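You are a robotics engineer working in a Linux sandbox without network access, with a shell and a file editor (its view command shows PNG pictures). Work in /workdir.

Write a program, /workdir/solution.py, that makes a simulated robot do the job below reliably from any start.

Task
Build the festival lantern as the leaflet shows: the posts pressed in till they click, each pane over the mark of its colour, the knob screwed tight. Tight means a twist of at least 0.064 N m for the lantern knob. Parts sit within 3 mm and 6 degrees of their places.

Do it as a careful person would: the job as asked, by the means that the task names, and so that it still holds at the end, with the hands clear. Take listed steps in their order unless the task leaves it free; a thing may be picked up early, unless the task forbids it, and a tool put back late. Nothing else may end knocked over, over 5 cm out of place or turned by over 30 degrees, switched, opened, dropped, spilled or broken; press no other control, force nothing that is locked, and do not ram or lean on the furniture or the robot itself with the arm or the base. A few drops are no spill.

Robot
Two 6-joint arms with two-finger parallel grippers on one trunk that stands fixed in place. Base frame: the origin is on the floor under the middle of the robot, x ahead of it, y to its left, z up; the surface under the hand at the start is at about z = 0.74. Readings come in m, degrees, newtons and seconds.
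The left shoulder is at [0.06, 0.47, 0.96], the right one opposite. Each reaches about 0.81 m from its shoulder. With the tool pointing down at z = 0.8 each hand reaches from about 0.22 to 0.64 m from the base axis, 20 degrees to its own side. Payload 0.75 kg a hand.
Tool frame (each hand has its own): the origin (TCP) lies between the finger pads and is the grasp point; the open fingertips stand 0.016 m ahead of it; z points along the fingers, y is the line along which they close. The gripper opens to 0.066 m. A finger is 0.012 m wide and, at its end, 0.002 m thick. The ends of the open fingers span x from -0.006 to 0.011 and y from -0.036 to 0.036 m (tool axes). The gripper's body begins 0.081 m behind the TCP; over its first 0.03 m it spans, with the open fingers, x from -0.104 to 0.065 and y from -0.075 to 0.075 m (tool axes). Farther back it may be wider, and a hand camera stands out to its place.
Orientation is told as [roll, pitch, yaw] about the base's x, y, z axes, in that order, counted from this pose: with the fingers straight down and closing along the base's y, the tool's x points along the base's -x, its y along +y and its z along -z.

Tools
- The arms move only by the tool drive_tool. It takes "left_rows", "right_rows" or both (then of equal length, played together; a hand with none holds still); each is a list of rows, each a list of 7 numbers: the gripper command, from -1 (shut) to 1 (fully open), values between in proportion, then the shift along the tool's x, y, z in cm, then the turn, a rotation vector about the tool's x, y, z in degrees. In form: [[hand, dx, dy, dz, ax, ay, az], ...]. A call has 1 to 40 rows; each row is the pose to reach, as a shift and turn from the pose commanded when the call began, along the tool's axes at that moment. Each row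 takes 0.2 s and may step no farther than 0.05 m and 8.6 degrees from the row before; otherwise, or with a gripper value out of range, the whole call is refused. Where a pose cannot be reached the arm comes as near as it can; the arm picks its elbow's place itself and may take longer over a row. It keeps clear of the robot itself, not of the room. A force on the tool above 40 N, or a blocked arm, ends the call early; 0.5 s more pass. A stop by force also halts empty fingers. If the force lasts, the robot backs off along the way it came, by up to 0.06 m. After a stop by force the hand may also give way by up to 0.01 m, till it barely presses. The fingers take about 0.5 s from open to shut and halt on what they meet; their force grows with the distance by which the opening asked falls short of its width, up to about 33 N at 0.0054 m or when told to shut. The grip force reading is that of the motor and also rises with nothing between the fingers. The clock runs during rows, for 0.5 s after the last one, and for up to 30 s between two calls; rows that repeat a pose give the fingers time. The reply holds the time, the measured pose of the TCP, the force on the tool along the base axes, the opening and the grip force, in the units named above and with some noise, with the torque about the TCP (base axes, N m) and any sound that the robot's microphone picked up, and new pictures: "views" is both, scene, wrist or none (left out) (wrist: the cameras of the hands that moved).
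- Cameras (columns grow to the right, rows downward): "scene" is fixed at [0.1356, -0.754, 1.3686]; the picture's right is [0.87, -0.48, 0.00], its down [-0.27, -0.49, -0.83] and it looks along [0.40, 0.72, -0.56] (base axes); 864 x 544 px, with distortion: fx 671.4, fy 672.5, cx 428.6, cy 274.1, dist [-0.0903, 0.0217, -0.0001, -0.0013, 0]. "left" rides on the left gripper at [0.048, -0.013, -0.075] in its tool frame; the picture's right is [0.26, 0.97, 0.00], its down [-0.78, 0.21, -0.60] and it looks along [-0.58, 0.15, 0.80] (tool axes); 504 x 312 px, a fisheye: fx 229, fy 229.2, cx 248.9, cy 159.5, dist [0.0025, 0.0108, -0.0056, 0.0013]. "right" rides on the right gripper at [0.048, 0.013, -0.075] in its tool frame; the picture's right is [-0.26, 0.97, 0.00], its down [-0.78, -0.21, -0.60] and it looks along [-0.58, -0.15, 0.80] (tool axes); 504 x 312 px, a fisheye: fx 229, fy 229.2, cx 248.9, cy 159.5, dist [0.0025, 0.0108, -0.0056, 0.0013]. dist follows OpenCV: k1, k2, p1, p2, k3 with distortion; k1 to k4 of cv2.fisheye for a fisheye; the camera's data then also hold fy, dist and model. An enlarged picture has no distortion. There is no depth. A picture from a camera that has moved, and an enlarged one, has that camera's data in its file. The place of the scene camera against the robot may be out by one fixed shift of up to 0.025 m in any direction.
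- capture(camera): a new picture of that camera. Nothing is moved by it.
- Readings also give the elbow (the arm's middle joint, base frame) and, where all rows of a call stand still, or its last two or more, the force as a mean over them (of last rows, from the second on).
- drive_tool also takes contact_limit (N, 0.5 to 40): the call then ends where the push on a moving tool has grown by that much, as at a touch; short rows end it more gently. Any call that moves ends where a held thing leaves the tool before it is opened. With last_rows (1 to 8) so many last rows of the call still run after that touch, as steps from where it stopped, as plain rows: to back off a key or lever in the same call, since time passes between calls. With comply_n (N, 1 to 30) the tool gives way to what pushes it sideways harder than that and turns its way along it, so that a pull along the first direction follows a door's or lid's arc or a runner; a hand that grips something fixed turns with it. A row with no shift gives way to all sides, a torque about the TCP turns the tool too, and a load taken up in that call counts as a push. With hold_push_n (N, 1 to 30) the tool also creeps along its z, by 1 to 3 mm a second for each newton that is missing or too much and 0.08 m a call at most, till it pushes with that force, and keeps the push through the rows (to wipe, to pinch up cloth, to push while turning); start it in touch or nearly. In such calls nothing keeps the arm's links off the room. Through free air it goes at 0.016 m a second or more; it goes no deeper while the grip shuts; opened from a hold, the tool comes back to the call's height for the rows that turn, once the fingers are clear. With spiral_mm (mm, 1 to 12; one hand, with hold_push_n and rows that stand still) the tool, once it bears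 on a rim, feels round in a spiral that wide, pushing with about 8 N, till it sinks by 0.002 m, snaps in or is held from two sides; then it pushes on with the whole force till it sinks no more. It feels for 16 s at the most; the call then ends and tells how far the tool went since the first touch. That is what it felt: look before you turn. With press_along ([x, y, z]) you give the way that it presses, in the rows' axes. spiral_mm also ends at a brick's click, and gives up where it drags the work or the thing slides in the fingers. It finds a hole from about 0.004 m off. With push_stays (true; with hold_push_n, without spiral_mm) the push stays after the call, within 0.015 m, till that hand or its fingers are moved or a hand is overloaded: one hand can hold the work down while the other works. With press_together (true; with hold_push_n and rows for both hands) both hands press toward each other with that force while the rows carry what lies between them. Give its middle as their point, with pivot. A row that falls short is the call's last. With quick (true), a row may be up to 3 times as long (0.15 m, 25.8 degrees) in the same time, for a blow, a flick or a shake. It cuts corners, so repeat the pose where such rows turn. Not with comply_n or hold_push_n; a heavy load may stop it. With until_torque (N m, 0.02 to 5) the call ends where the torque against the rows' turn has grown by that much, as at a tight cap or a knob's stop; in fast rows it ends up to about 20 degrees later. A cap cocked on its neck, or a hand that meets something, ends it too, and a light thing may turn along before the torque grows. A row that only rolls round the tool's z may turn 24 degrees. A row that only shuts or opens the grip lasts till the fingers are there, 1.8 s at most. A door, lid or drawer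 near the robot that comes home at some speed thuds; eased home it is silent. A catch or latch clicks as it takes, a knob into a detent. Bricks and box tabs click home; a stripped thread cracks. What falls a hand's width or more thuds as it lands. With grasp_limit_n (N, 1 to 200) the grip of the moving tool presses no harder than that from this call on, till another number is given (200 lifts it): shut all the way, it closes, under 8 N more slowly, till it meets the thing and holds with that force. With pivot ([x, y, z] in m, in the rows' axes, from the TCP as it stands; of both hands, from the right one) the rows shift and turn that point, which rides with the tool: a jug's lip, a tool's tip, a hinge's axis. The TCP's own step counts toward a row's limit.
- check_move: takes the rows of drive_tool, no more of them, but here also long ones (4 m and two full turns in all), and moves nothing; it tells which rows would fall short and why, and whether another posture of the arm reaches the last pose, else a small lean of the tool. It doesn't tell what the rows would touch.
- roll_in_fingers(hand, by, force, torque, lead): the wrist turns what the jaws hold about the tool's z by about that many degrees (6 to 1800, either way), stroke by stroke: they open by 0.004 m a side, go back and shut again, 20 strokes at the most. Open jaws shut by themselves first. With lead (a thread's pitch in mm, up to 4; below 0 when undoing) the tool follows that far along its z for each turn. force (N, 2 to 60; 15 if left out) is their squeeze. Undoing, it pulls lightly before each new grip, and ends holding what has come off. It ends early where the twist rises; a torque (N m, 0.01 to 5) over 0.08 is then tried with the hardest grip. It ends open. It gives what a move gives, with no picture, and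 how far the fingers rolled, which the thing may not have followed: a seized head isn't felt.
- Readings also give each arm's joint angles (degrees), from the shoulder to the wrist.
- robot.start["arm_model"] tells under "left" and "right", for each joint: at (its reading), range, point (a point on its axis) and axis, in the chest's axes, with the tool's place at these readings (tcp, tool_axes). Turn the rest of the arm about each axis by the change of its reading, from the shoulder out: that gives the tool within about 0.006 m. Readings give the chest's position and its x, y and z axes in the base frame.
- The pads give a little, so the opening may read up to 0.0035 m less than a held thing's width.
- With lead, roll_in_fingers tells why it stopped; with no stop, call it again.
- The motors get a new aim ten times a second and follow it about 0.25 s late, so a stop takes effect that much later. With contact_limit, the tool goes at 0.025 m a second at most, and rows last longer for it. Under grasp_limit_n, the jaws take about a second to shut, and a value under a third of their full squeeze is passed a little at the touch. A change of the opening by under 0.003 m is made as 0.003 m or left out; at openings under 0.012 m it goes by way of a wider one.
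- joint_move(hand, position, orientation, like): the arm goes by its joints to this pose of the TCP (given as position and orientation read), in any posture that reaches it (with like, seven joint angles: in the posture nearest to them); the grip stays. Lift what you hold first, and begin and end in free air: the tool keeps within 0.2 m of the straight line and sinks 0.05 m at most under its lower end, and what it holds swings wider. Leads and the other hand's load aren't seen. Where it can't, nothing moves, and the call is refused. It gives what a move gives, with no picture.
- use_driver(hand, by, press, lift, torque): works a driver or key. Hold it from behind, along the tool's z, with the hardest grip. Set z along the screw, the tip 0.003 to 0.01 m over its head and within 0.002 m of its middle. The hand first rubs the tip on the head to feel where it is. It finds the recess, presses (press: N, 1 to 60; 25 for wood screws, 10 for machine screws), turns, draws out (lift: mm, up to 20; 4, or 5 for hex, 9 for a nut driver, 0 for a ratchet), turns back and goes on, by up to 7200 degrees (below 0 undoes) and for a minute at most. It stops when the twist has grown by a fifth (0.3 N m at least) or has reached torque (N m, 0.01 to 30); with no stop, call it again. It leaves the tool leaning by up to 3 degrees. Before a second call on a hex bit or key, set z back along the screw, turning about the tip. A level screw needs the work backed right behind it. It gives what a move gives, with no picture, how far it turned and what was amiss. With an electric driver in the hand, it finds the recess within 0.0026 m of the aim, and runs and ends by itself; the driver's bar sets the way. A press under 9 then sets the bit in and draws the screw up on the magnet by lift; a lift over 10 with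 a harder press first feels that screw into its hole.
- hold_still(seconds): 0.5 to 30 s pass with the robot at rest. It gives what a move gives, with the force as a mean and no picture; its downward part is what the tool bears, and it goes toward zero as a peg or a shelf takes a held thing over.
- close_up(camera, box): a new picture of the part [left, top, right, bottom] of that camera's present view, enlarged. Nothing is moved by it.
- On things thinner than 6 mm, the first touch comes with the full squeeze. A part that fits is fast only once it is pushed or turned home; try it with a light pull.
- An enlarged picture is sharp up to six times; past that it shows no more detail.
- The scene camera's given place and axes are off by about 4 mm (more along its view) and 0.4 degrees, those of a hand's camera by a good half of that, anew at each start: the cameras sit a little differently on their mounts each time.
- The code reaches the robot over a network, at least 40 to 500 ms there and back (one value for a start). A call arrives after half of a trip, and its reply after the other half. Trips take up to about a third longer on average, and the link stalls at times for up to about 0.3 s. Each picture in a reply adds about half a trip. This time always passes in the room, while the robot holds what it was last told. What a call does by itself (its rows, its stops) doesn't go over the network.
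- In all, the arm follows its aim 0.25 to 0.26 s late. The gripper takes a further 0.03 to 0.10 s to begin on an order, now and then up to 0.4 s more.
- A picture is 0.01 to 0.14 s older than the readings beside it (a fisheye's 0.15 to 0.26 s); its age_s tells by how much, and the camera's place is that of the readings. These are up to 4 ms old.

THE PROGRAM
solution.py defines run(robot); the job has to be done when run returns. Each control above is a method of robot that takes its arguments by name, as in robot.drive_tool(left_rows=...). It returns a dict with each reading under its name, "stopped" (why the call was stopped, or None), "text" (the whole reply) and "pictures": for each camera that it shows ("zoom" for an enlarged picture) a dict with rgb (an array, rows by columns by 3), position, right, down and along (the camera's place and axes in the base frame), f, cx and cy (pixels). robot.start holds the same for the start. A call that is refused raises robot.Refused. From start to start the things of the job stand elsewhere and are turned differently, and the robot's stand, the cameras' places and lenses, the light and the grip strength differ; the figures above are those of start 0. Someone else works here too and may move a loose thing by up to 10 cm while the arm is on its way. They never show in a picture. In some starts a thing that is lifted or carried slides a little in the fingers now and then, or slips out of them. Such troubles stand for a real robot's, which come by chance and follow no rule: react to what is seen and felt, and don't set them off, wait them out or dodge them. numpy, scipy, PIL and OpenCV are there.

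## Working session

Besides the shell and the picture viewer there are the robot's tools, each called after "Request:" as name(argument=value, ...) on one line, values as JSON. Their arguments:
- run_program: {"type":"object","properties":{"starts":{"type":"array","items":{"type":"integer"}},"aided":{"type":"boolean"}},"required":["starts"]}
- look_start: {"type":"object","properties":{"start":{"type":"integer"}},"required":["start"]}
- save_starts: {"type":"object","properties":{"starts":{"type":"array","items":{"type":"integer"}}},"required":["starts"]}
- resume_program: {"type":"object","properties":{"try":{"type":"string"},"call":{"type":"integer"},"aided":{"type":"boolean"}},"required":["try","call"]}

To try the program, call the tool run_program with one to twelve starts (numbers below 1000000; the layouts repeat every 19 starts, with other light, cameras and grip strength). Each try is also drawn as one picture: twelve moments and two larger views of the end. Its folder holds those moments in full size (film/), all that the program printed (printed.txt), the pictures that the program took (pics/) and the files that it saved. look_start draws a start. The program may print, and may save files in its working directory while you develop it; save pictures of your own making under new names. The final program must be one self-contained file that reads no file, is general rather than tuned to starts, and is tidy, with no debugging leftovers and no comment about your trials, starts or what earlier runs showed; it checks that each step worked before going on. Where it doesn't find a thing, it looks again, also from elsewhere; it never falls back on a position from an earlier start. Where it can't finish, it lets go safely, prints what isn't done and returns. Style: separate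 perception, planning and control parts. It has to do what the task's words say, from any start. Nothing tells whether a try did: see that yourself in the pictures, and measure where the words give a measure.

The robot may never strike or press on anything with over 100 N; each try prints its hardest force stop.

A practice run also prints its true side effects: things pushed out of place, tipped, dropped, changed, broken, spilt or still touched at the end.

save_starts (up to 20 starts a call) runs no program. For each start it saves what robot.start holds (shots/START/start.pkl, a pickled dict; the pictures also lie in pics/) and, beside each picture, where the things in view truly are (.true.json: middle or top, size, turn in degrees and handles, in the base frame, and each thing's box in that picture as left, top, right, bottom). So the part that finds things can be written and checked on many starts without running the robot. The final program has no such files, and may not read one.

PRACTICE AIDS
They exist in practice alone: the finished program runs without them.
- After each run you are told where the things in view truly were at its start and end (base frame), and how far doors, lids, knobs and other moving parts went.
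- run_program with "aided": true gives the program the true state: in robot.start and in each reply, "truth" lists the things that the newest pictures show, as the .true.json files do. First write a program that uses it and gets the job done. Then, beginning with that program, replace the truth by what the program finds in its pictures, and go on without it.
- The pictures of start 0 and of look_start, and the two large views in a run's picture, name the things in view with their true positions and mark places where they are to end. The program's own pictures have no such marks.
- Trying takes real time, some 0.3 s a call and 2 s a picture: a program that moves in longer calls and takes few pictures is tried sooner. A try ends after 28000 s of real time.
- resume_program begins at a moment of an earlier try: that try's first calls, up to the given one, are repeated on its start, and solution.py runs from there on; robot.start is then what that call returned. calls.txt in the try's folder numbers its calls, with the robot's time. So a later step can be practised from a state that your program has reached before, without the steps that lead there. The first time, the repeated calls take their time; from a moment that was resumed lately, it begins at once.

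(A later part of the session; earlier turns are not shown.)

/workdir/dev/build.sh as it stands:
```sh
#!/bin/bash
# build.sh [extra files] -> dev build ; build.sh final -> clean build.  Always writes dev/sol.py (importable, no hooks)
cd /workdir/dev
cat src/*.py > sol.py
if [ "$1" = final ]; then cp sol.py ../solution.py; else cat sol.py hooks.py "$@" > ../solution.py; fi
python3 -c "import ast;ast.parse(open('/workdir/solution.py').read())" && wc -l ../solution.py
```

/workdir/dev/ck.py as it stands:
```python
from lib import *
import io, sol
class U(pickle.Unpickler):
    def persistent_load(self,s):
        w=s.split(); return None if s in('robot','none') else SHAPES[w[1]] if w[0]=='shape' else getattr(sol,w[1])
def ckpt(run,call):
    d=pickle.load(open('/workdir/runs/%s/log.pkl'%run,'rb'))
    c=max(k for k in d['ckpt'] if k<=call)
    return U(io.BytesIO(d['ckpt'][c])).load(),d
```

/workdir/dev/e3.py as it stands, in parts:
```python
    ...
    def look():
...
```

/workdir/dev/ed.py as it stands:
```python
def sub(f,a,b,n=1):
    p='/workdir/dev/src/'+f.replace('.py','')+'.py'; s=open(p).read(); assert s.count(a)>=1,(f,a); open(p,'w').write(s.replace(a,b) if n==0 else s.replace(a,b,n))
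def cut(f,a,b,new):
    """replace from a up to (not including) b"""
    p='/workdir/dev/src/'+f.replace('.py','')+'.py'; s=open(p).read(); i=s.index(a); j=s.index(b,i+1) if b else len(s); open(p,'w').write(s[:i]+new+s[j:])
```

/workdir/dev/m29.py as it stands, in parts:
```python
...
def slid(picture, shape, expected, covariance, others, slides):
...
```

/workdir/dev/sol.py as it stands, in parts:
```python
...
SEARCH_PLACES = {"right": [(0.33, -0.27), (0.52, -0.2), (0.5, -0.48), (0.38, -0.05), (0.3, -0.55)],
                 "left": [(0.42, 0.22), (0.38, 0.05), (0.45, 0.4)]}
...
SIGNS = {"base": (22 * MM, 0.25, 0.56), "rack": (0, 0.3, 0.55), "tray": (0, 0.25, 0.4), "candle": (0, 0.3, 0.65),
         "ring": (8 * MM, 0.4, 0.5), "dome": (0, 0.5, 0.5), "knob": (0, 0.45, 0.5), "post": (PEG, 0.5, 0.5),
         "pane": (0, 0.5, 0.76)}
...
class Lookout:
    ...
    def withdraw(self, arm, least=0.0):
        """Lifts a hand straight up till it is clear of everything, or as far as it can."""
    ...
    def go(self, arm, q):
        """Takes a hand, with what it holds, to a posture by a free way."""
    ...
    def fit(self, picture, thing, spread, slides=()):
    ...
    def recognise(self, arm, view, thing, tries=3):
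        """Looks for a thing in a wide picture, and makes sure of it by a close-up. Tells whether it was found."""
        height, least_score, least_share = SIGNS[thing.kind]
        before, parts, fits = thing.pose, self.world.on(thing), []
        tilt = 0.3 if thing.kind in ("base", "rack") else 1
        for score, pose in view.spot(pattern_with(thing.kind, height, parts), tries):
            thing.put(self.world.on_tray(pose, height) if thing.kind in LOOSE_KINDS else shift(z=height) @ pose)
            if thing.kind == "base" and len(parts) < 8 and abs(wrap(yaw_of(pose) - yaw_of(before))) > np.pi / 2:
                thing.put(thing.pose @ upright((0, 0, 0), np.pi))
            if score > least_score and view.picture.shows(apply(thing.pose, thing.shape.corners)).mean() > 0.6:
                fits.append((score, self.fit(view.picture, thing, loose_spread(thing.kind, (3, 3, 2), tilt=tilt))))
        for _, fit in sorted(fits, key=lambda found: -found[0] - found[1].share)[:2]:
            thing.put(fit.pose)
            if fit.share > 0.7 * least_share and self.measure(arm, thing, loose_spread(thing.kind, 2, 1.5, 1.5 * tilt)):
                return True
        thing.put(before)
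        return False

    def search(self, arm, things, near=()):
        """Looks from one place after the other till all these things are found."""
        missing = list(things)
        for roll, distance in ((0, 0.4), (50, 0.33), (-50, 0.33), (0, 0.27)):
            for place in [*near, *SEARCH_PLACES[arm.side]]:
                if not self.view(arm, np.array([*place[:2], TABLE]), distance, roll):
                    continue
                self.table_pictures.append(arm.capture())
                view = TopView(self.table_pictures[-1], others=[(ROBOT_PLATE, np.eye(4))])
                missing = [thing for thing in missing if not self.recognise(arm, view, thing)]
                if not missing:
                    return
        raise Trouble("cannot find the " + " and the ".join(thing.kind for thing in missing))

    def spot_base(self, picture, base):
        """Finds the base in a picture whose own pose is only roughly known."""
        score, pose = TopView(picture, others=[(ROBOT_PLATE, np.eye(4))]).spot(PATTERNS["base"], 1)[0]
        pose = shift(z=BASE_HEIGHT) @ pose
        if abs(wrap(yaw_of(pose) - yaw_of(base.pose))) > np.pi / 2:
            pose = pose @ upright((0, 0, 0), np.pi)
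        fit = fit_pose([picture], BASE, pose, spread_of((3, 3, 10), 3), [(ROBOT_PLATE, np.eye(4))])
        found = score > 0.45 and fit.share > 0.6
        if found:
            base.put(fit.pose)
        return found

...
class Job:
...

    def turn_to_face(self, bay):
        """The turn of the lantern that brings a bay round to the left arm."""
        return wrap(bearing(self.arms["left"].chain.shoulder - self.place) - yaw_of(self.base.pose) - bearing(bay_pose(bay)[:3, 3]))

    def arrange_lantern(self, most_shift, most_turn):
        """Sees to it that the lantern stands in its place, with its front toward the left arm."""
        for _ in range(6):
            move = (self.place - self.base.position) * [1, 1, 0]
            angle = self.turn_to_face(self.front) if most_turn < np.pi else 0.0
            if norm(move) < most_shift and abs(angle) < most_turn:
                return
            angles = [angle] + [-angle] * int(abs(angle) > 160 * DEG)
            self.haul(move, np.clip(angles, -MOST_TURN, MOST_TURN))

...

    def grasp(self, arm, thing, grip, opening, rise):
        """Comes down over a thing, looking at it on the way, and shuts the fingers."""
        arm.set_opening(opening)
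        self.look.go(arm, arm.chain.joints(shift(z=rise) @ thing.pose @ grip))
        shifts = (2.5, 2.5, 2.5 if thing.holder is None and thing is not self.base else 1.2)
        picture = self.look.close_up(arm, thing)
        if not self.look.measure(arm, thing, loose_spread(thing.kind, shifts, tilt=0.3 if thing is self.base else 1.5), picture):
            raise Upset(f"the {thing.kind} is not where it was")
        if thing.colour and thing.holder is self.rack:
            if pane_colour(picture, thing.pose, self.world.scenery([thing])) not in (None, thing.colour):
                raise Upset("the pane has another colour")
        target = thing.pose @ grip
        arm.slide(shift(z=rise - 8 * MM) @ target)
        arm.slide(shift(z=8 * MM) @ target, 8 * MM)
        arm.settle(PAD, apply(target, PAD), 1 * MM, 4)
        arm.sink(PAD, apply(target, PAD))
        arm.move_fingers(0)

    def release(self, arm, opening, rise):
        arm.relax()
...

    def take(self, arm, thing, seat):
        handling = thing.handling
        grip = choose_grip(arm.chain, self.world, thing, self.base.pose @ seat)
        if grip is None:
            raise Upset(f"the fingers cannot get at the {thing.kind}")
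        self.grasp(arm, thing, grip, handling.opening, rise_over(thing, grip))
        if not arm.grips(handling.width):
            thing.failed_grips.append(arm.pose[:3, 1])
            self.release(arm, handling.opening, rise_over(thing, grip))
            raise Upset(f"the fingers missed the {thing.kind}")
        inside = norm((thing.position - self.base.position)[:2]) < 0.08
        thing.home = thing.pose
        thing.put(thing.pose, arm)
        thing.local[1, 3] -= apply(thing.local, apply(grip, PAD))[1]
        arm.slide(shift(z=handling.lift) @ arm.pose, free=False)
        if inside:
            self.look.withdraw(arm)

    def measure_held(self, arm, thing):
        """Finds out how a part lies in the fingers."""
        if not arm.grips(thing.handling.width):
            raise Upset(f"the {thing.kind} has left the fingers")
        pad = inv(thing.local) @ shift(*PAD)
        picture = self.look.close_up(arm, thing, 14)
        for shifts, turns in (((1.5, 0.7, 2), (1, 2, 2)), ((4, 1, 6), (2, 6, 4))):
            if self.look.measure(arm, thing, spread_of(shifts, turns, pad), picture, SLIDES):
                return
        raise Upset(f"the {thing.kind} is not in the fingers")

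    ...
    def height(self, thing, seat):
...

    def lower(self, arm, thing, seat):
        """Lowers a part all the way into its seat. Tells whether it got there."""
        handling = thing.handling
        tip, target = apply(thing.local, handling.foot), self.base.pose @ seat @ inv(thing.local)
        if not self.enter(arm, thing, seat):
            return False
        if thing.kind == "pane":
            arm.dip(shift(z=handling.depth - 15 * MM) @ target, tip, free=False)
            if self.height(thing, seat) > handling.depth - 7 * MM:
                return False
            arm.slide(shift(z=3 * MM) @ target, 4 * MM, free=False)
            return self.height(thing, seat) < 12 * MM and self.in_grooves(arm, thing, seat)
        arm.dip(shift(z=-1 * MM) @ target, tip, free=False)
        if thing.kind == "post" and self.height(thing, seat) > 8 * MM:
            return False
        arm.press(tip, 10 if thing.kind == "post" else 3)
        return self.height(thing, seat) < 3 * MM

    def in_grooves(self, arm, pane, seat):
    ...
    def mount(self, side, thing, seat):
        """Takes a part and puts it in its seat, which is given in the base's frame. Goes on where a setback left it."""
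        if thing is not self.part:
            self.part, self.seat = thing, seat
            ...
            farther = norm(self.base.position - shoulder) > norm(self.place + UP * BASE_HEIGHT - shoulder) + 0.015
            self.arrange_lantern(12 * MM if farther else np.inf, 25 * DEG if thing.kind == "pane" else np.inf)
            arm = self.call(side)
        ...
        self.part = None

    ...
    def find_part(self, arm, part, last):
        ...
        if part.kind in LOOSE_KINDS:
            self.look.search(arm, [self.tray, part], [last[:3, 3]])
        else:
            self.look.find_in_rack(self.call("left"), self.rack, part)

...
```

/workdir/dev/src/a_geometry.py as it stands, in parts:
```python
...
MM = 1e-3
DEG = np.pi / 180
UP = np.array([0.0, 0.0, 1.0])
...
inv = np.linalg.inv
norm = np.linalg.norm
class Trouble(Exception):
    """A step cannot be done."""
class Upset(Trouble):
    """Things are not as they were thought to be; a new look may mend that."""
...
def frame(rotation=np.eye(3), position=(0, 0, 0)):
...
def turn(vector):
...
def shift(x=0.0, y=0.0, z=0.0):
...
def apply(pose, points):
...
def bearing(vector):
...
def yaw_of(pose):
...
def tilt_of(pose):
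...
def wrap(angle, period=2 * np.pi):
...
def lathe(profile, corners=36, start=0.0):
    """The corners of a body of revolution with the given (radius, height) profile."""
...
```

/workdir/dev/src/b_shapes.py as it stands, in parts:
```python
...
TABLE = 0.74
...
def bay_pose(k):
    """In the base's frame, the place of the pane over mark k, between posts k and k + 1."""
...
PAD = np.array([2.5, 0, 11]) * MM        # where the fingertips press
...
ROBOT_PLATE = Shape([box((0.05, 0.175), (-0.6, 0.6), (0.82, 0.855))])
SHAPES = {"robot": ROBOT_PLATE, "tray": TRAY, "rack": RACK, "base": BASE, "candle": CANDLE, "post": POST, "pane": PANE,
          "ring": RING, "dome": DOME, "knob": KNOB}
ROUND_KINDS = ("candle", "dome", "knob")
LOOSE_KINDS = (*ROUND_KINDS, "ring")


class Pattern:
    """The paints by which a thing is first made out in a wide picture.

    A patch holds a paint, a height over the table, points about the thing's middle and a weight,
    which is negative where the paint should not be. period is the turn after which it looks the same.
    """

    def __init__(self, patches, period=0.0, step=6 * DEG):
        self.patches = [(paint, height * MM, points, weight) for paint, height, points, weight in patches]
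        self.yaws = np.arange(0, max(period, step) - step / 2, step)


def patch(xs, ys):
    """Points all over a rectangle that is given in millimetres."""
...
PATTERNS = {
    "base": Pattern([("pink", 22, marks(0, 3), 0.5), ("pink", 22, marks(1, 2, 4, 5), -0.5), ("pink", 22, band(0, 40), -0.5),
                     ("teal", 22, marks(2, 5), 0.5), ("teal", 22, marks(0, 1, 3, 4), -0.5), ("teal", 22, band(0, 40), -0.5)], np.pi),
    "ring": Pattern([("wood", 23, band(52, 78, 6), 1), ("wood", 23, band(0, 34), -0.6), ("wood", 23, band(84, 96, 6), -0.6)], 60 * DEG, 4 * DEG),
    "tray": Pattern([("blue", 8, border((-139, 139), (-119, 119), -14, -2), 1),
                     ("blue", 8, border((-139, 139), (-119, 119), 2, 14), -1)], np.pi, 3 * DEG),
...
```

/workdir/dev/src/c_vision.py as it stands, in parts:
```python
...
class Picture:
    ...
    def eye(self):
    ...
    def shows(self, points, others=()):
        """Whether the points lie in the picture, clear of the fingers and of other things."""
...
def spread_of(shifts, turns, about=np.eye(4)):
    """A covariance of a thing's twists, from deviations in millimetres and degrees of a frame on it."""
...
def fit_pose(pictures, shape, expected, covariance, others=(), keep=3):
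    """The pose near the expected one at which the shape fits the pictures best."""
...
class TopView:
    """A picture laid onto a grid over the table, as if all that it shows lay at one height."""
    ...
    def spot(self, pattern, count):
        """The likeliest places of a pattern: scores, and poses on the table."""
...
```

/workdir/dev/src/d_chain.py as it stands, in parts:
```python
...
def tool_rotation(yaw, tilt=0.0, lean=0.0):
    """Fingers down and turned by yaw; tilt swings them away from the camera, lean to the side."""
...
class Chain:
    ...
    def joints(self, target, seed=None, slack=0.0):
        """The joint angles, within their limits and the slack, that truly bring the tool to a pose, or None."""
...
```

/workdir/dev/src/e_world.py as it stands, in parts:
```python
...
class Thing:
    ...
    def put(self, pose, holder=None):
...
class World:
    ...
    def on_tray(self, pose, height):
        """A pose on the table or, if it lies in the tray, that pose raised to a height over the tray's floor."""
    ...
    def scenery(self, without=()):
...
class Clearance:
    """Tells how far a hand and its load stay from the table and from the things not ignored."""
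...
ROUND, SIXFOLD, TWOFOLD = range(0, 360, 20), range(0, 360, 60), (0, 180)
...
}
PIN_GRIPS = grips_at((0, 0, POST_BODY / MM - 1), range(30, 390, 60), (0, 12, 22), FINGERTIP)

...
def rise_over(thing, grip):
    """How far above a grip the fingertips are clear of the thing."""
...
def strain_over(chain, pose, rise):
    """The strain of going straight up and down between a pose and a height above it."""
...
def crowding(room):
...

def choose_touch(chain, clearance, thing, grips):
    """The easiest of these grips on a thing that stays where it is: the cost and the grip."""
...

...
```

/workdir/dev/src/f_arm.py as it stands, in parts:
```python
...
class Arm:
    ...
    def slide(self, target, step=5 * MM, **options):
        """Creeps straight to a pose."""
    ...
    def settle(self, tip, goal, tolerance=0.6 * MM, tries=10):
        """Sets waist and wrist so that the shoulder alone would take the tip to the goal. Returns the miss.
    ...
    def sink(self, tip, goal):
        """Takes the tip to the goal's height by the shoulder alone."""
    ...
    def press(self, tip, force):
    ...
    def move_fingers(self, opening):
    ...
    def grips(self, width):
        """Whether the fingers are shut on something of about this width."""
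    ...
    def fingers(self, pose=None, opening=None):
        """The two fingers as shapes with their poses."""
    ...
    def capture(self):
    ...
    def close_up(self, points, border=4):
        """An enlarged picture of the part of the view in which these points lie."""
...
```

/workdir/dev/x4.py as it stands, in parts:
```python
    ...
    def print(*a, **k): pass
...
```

```bash
cd /workdir/dev && rm -rf src_030 && cp -r src src_030 && python3 - <<'P'
from ed import *
# ---- toppled knob / candle
sub('b_shapes','''LOOSE_KINDS = (*ROUND_KINDS, "ring")
''','''LOOSE_KINDS = (*ROUND_KINDS, "ring")
# The parts that may topple: the height of their waist, and the tilts at which they come to rest.
WAISTS = {"candle": 21 * MM, "knob": 8 * MM}
RESTING_TILTS = {"candle": (90,), "knob": (90, 129)}


def resting_pose(kind, rotation):
    """The pose of a part that is turned like this and touches the ground, with its waist over the origin."""
    return frame(rotation, (*(-WAISTS[kind] * rotation[:2, 2]), -(SHAPES[kind].corners @ rotation[2]).min()))


def resting_poses(kind):
    """The ways in which a part may stand or lie."""
    lying = [turn(UP * yaw * DEG) @ turn((0, tilt * DEG, 0)) for tilt in RESTING_TILTS[kind] for yaw in range(0, 360, 24)]
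    return [resting_pose(kind, rotation) for rotation in [np.eye(3), *lying]]
''')
sub('e_world','def choose_touch(','''def choose_righting(chain, world, thing):
    """How a toppled part is best set on its foot: the grip and the tool's pose for letting go, or None twice."""
    clearance = Clearance(world, (thing.handling.width, thing.handling.opening), ignore=[thing])
    waist = apply(thing.pose, UP * WAISTS[thing.kind])
    ground = shift(*waist[:2], apply(thing.pose, thing.shape.corners)[:, 2].min() + 2 * MM)

    def effort(tool):
        cost = strain_over(chain, tool, RIGHTING_LIFT)
        return cost + crowding(clearance(tool)) if cost < np.inf else cost

    best = (np.inf, None, None)
    for sense, first in itertools.product((1, -1), (45, 35, 20, 0, -20)):
        rotation = tool_rotation(bearing(-sense * thing.pose[:3, 2]), sense * first * DEG)
        grip = inv(thing.pose) @ frame(rotation, waist) @ shift(*-PAD)
        first_cost = effort(thing.pose @ grip)
        for second, yaw in itertools.product((45, 35, 20), ROUND):
            rotation = tool_rotation(yaw * DEG, -sense * second * DEG) @ grip[:3, :3].T
            pose = ground @ resting_pose(thing.kind, rotation)
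            cost = first_cost + (tilt_of(pose) / (12 * DEG)) ** 2
            if cost < best[0]:
                best = min(best, (cost + effort(pose @ grip), grip, pose @ grip), key=lambda option: option[0])
    return best[1:]


def choose_touch(''')
sub('e_world','PIN_GRIPS = ','RIGHTING_LIFT = 40 * MM\nPIN_GRIPS = ')
cut('g_look','    def search(self','    def spot_base','''    def recognise_toppled(self, arm, view, thing):
        """Like recognise, for a part that may stand or lie."""
        _, least_score, least_share = SIGNS[thing.kind]
        others, room = self.world.scenery([thing]), lathe([(0.035, 0), (0.035, 0.05)], 8)
        for score, pose in view.spot(PATTERNS[thing.kind], 2):
            place = self.world.on_tray(pose, 0)
            if score < 0.6 * least_score or view.picture.shows(apply(place, room)).mean() < 0.7:
                continue
            picture = arm.close_up(apply(place, room))
            fits = [fit_pose([picture], thing.shape, place @ rest, spread_of((4, 4, 1.5), (2, 2, 6), inv(rest)), others, 2)
                    for rest in resting_poses(thing.kind)]
            best = max(fits, key=lambda fit: fit.share + 0.03 * (fit is fits[0]))
            if best.share > least_share + 0.08 and best.count > 20:
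                thing.put(best.pose)
                return True
        return False

    def search(self, arm, things, near=(), toppled=False):
        """Looks from one place after the other till all these things are found."""
        missing, recognise = list(things), self.recognise_toppled if toppled else self.recognise
        for roll, distance in ((0, 0.4), (50, 0.33), (-50, 0.33), (0, 0.27)):
            for place in [*near, *SEARCH_PLACES[arm.side]]:
                if not self.view(arm, np.array([*place[:2], TABLE]), distance, roll):
                    continue
                self.table_pictures.append(arm.capture())
                view = TopView(self.table_pictures[-1], others=[(ROBOT_PLATE, np.eye(4))])
                missing = [thing for thing in missing if not recognise(arm, view, thing)]
                if not missing:
                    return
        raise Trouble("cannot find the " + " and the ".join(thing.kind for thing in missing))

''')
sub('g_look','tilt = 0.3 if thing.kind in ("base", "rack") else 1\n','tilt = 0.3 if thing.kind in ("base", "rack") else 1 if thing.home is None else 2.5\n')
sub('h_job','            self.look.search(arm, [self.tray, part], [last[:3, 3]])\n','''            self.look.search(arm, [self.tray], [self.tray.position])
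            self.look.search(arm, [part], [last[:3, 3]], toppled=part.kind in RESTING_TILTS)
''')
sub('h_job','''    def grasp(self, arm, thing, grip, opening, rise):
        """Comes down over a thing, looking at it on the way, and shuts the fingers."""
''','''    def approach(self, arm, thing, grip, opening, rise):
        """Comes down to just over a grip, looking at the thing on the way. Returns the tool's pose at the grip."""
''')
sub('h_job','''        arm.slide(shift(z=8 * MM) @ target, 8 * MM)
''','''        arm.slide(shift(z=8 * MM) @ target, 8 * MM)
        return target

    def grasp(self, arm, thing, grip, opening, rise):
        target = self.approach(arm, thing, grip, opening, rise)
''')
sub('h_job','''    def take(self, arm, thing, seat):
        handling = thing.handling
''','''    def stand_up(self, arm, thing):
        """Takes a toppled part with the hand aslant one way, and lets go of it with the hand aslant the other way."""
        grip, end = choose_righting(arm.chain, self.world, thing)
        if grip is None:
            raise Upset(f"the fingers cannot get at the toppled {thing.kind}")
        arm.slide(self.approach(arm, thing, grip, thing.handling.opening, RIGHTING_LIFT))
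        self.pick_up(arm, thing, grip, RIGHTING_LIFT)
        self.look.go(arm, arm.chain.joints(shift(z=RIGHTING_LIFT) @ end))
        arm.slide(shift(z=12 * MM) @ end)
        arm.slide(end, free=False)
        thing.put(thing.pose)
        self.release(arm, thing.handling.opening, RIGHTING_LIFT)
        self.look.search(arm, [thing], [thing.position], toppled=True)

    def take(self, arm, thing, seat):
        handling = thing.handling
        for _ in range(3):
            if tilt_of(thing.pose) > 45 * DEG:
                self.stand_up(arm, thing)
''')
cut('h_job','''        self.grasp(arm, thing, grip, handling.opening, rise_over(thing, grip))
        if not arm.grips(handling.width):''','    def measure_held','''        inside = norm((thing.position - self.base.position)[:2]) < 0.08
        self.close_in(arm, self.approach(arm, thing, grip, handling.opening, rise_over(thing, grip)))
        self.pick_up(arm, thing, grip, handling.lift)
        if inside:
            self.look.withdraw(arm)

''')
sub('h_job','''    def grasp(self, arm, thing, grip, opening, rise):
        target = self.approach(arm, thing, grip, opening, rise)
        arm.settle(PAD, apply(target, PAD), 1 * MM, 4)
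        arm.sink(PAD, apply(target, PAD))
        arm.move_fingers(0)
''','''    def close_in(self, arm, target):
        arm.settle(PAD, apply(target, PAD), 1 * MM, 4)
        arm.sink(PAD, apply(target, PAD))

    def grasp(self, arm, thing, grip, opening, rise):
        self.close_in(arm, self.approach(arm, thing, grip, opening, rise))
        arm.move_fingers(0)

    def pick_up(self, arm, thing, grip, lift):
        """Shuts the fingers on a part and lifts it."""
        arm.move_fingers(0)
        if not arm.grips(thing.handling.width):
            thing.failed_grips.append(arm.pose[:3, 1])
            self.release(arm, thing.handling.opening, rise_over(thing, grip))
            raise Upset(f"the fingers missed the {thing.kind}")
        thing.home = thing.pose
        thing.put(thing.pose, arm)
        thing.local[1, 3] -= apply(thing.local, apply(grip, PAD))[1]
        arm.slide(shift(z=lift) @ arm.pose, free=False)
''')
# ---- a part that slid after the last look
sub('h_job','''        if thing.kind == "post" and self.height(thing, seat) > 8 * MM:
            return False
        arm.press(tip, 10 if thing.kind == "post" else 3)
        return self.height(thing, seat) < 3 * MM
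''','''        if thing.kind == "post" and not self.is_down(arm, thing, seat, 8 * MM):
            return False
        arm.press(tip, 10 if thing.kind == "post" else 3)
        return self.is_down(arm, thing, seat, 3 * MM)
''')
sub('h_job','''    def lower(self''','''    def is_down(self, arm, thing, seat, most):
        """Tells whether a held part is at most so high over its seat. One that seems higher may only have slid."""
        if self.height(thing, seat) > most:
            self.measure_held(arm, thing)
        return self.height(thing, seat) <= most

    def lower(self''')
sub('h_job','return self.height(thing, seat) < 12 * MM and self.in_grooves','return self.is_down(arm, thing, seat, 12 * MM) and self.in_grooves')
# ---- facing
cut('h_job','    def turn_to_face','    def arrange_lantern','''    def turn_to_face(self, bay):
        """The turn of the lantern that brings a bay round to the left arm."""
        return wrap(choose_facing(self.arms["left"].chain, self.place) - yaw_of(self.base.pose) - bearing(bay_pose(bay)[:3, 3]))

''')
sub('h_job','25 * DEG if thing.kind == "pane"','16 * DEG if thing.kind == "pane"')
s=open('src/e_world.py').read().rstrip('\n')+'''


def choose_facing(chain, place):
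    """The way that the middle one of three bays is to face. Far out, the hand only reaches bays that stand obliquely."""
    way = (chain.shoulder - place)[:2]
    return bearing(way) + (30 * DEG if norm(way) > 0.575 else 0)

'''
open('src/e_world.py','w').write(s)
P
./build.sh; cat > m42.py <<'P'
from ck import *
job,d=ckpt('030_start156',596)
arm=job.arms['right']; k=job.knob
for kind,pos in (('knob',(.355,-.431)),('knob',(.5,-.2))):
  for rest in resting_poses(kind)[1::2]:
    k.put(shift(*pos,TABLE)@rest); t=time.time()
    g,e=choose_righting(arm.chain,job.world,k)
    print(round(tilt_of(rest)/DEG),round(bearing(rest[:3,2])/DEG),None if g is None else ((arm.chain.joints(k.pose@g)/DEG).round(),(arm.chain.joints(e)/DEG).round(),round(tilt_of(e@inv(g))/DEG)),'%.1f'%(time.time()-t))
P
python3 m42.py | sed 's/array//g'
```

```text
2413 ../solution.py
90 0 (([ 5., 46., 94.,  3., 86.,  5.]), ([  -5.,   35.,  111.,   20.,   66., -158.]), 10) 0.5
90 48 (([ 19.,  36., 109., -18.,  68., 164.]), ([ 5., 46., 94.,  3., 86.,  5.]), 10) 0.2
90 96 (([ 29.,  28., 126., -44.,  51., 150.]), ([ 5., 46., 94.,  3., 86.,  5.]), 10) 0.3
90 144 (([ 29.,  21., 146., -98.,  32., 160.]), ([ 5., 46., 94.,  3., 86.,  5.]), 10) 0.2
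90 -168 (([  8.,  19., 131.,  -1.,  30.,  -3.]), ([ 5., 45., 94.,  3., 86.,  5.]), 45) 0.1
90 -120 (([ -15.,   22.,  143.,   82.,   35., -152.]), ([ 5., 46., 94.,  3., 86.,  5.]), 10) 0.3
90 -72 (([ -12.,   30.,  122.,   37.,   55., -149.]), ([ 5., 46., 94.,  3., 86.,  5.]), 10) 0.3
90 -24 (([  -1.,   37.,  107.,   13.,   71., -164.]), ([ 5., 46., 94.,  3., 86.,  5.]), 10) 0.3
129 24 (([13., 45., 95., -8., 85., -6.]), ([  -1.,   43.,   98.,   12.,   83., -167.]), 39) 0.1
129 72 (([ 28.,  38., 111., -32.,  71., 159.]), ([ 5., 45., 94.,  3., 86.,  5.]), 39) 0.1
129 120 (([ 37.,  29., 135., -70.,  49., 161.]), ([ 5., 45., 94.,  3., 86.,  5.]), 39) 0.1
129 168 (([  8.,  19., 131.,  -1.,  30.,  21.]), ([ 5., 45., 94.,  3., 86.,  5.]), 84) 0.1
129 -144 (([  -8.,   19.,  151.,  123.,   30., -165.]), ([ 5., 45., 94.,  3., 86.,  5.]), 49) 0.1
129 -96 (([ -21.,   31.,  130.,   59.,   53., -155.]), ([ 5., 45., 94.,  3., 86.,  5.]), 39) 0.1
129 -48 (([ -10.,   39.,  107.,   26.,   74., -158.]), ([ 5., 45., 94.,  3., 86.,  5.]), 39) 0.1
90 0 (([  28.,   62.,   46.,    8.,   90., -152.]), ([15., 58., 66., 44., 77., 57.]), 25) 0.1
90 48 (([ 32.,  48.,  73.,  -1.,  60., -15.]), ([  16.,   57.,   66.,   44.,   76., -122.]), 45) 0.1
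90 96 (([ 39.,  56.,  59., -18.,  77., -50.]), ([  16.,   57.,   66.,   44.,   76., -123.]), 25) 0.1
90 144 (([ 45.,  47.,  84., -46.,  53., 112.]), ([15., 58., 66., 44., 76., 57.]), 10) 0.2
90 -168 (([ 35.,  39.,  94., -16.,  30.,  37.]), ([15., 58., 66., 44., 77., 57.]), 25) 0.2
90 -120 (([ 28.,  40.,  93.,  20.,  33., -47.]), ([15., 58., 66., 44., 77., 57.]), 25) 0.2
90 -72 (([  19.,   49.,   78.,   41.,   60., -113.]), ([15., 58., 66., 44., 76., 57.]), 10) 0.2
90 -24 (([26., 59., 55., 15., 81., 46.]), ([  16.,   57.,   66.,   44.,   76., -123.]), 25) 0.1
129 24 (([32., 48., 73., -1., 60.,  9.]), ([  16.,   57.,   66.,   44.,   76., -123.]), 84) 0.1
129 72 (([ 37.,  62.,  47., -12.,  88., -32.]), ([  16.,   57.,   66.,   44.,   76., -122.]), 64) 0.1
129 120 (([ 48.,  59.,  63., -44.,  79., 126.]), ([15., 58., 66., 44., 77., 57.]), 39) 0.1
129 168 (([ 46.,  42., 101., -80.,  38., 126.]), ([15., 58., 66., 44., 77., 57.]), 39) 0.1
129 -144 (([31., 38., 96.,  3., 27., -7.]), ([15., 58., 66., 44., 77., 57.]), 64) 0.1
129 -96 (([  17.,   44.,   96.,   69.,   45., -121.]), ([15., 58., 66., 44., 77., 57.]), 39) 0.1
129 -48 (([19., 59., 59., 32., 80., 57.]), ([  16.,   57.,   66.,   44.,   76., -122.]), 49) 0.1
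```

```bash
cd /workdir && ls && wc -l dev/src/*.py && cat dev/build.sh && cat dev/x_drop.py
```

```text
dev
pics
runs
shots
solution.py
start0
tmp
   167 dev/src/a_geometry.py
   286 dev/src/b_shapes.py
   314 dev/src/c_vision.py
   184 dev/src/d_chain.py
   355 dev/src/e_world.py
   250 dev/src/f_arm.py
   222 dev/src/g_look.py
   507 dev/src/h_job.py
  2285 total
#!/bin/bash
# build.sh [extra files] -> dev build ; build.sh final -> clean build.  Always writes dev/sol.py (importable, no hooks)
cd /workdir/dev
cat src/*.py > sol.py
if [ "$1" = final ]; then cp sol.py ../solution.py; else cat sol.py hooks.py "$@" > ../solution.py; fi
python3 -c "import ast;ast.parse(open('/workdir/solution.py').read())" && wc -l ../solution.py

DROPS = []
def prepare(job):
    slide = Arm.slide
    def slide2(self, target, *a, **k):
        held = JOB.world.on(self)
        if held and sys._getframe(1).f_code.co_name == 'take':
            thing = held[0]
            if not any(t is thing for t in DROPS):
                DROPS.append(thing); n = len(DROPS) + int(ROBOT.start['left_position'][0] * 1e4)
                if thing.kind in LOOSE_KINDS or n % 2:
                    slide(self, shift(z=-0.004 * (n % 3)) @ target, *a, **k)
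                    tr('INJECT drop', thing.kind, thing.position * 1e3)
                    self.move_fingers(self.opening + 0.005); self.move_fingers(0)
        return slide(self, target, *a, **k)
    Arm.slide = slide2
```

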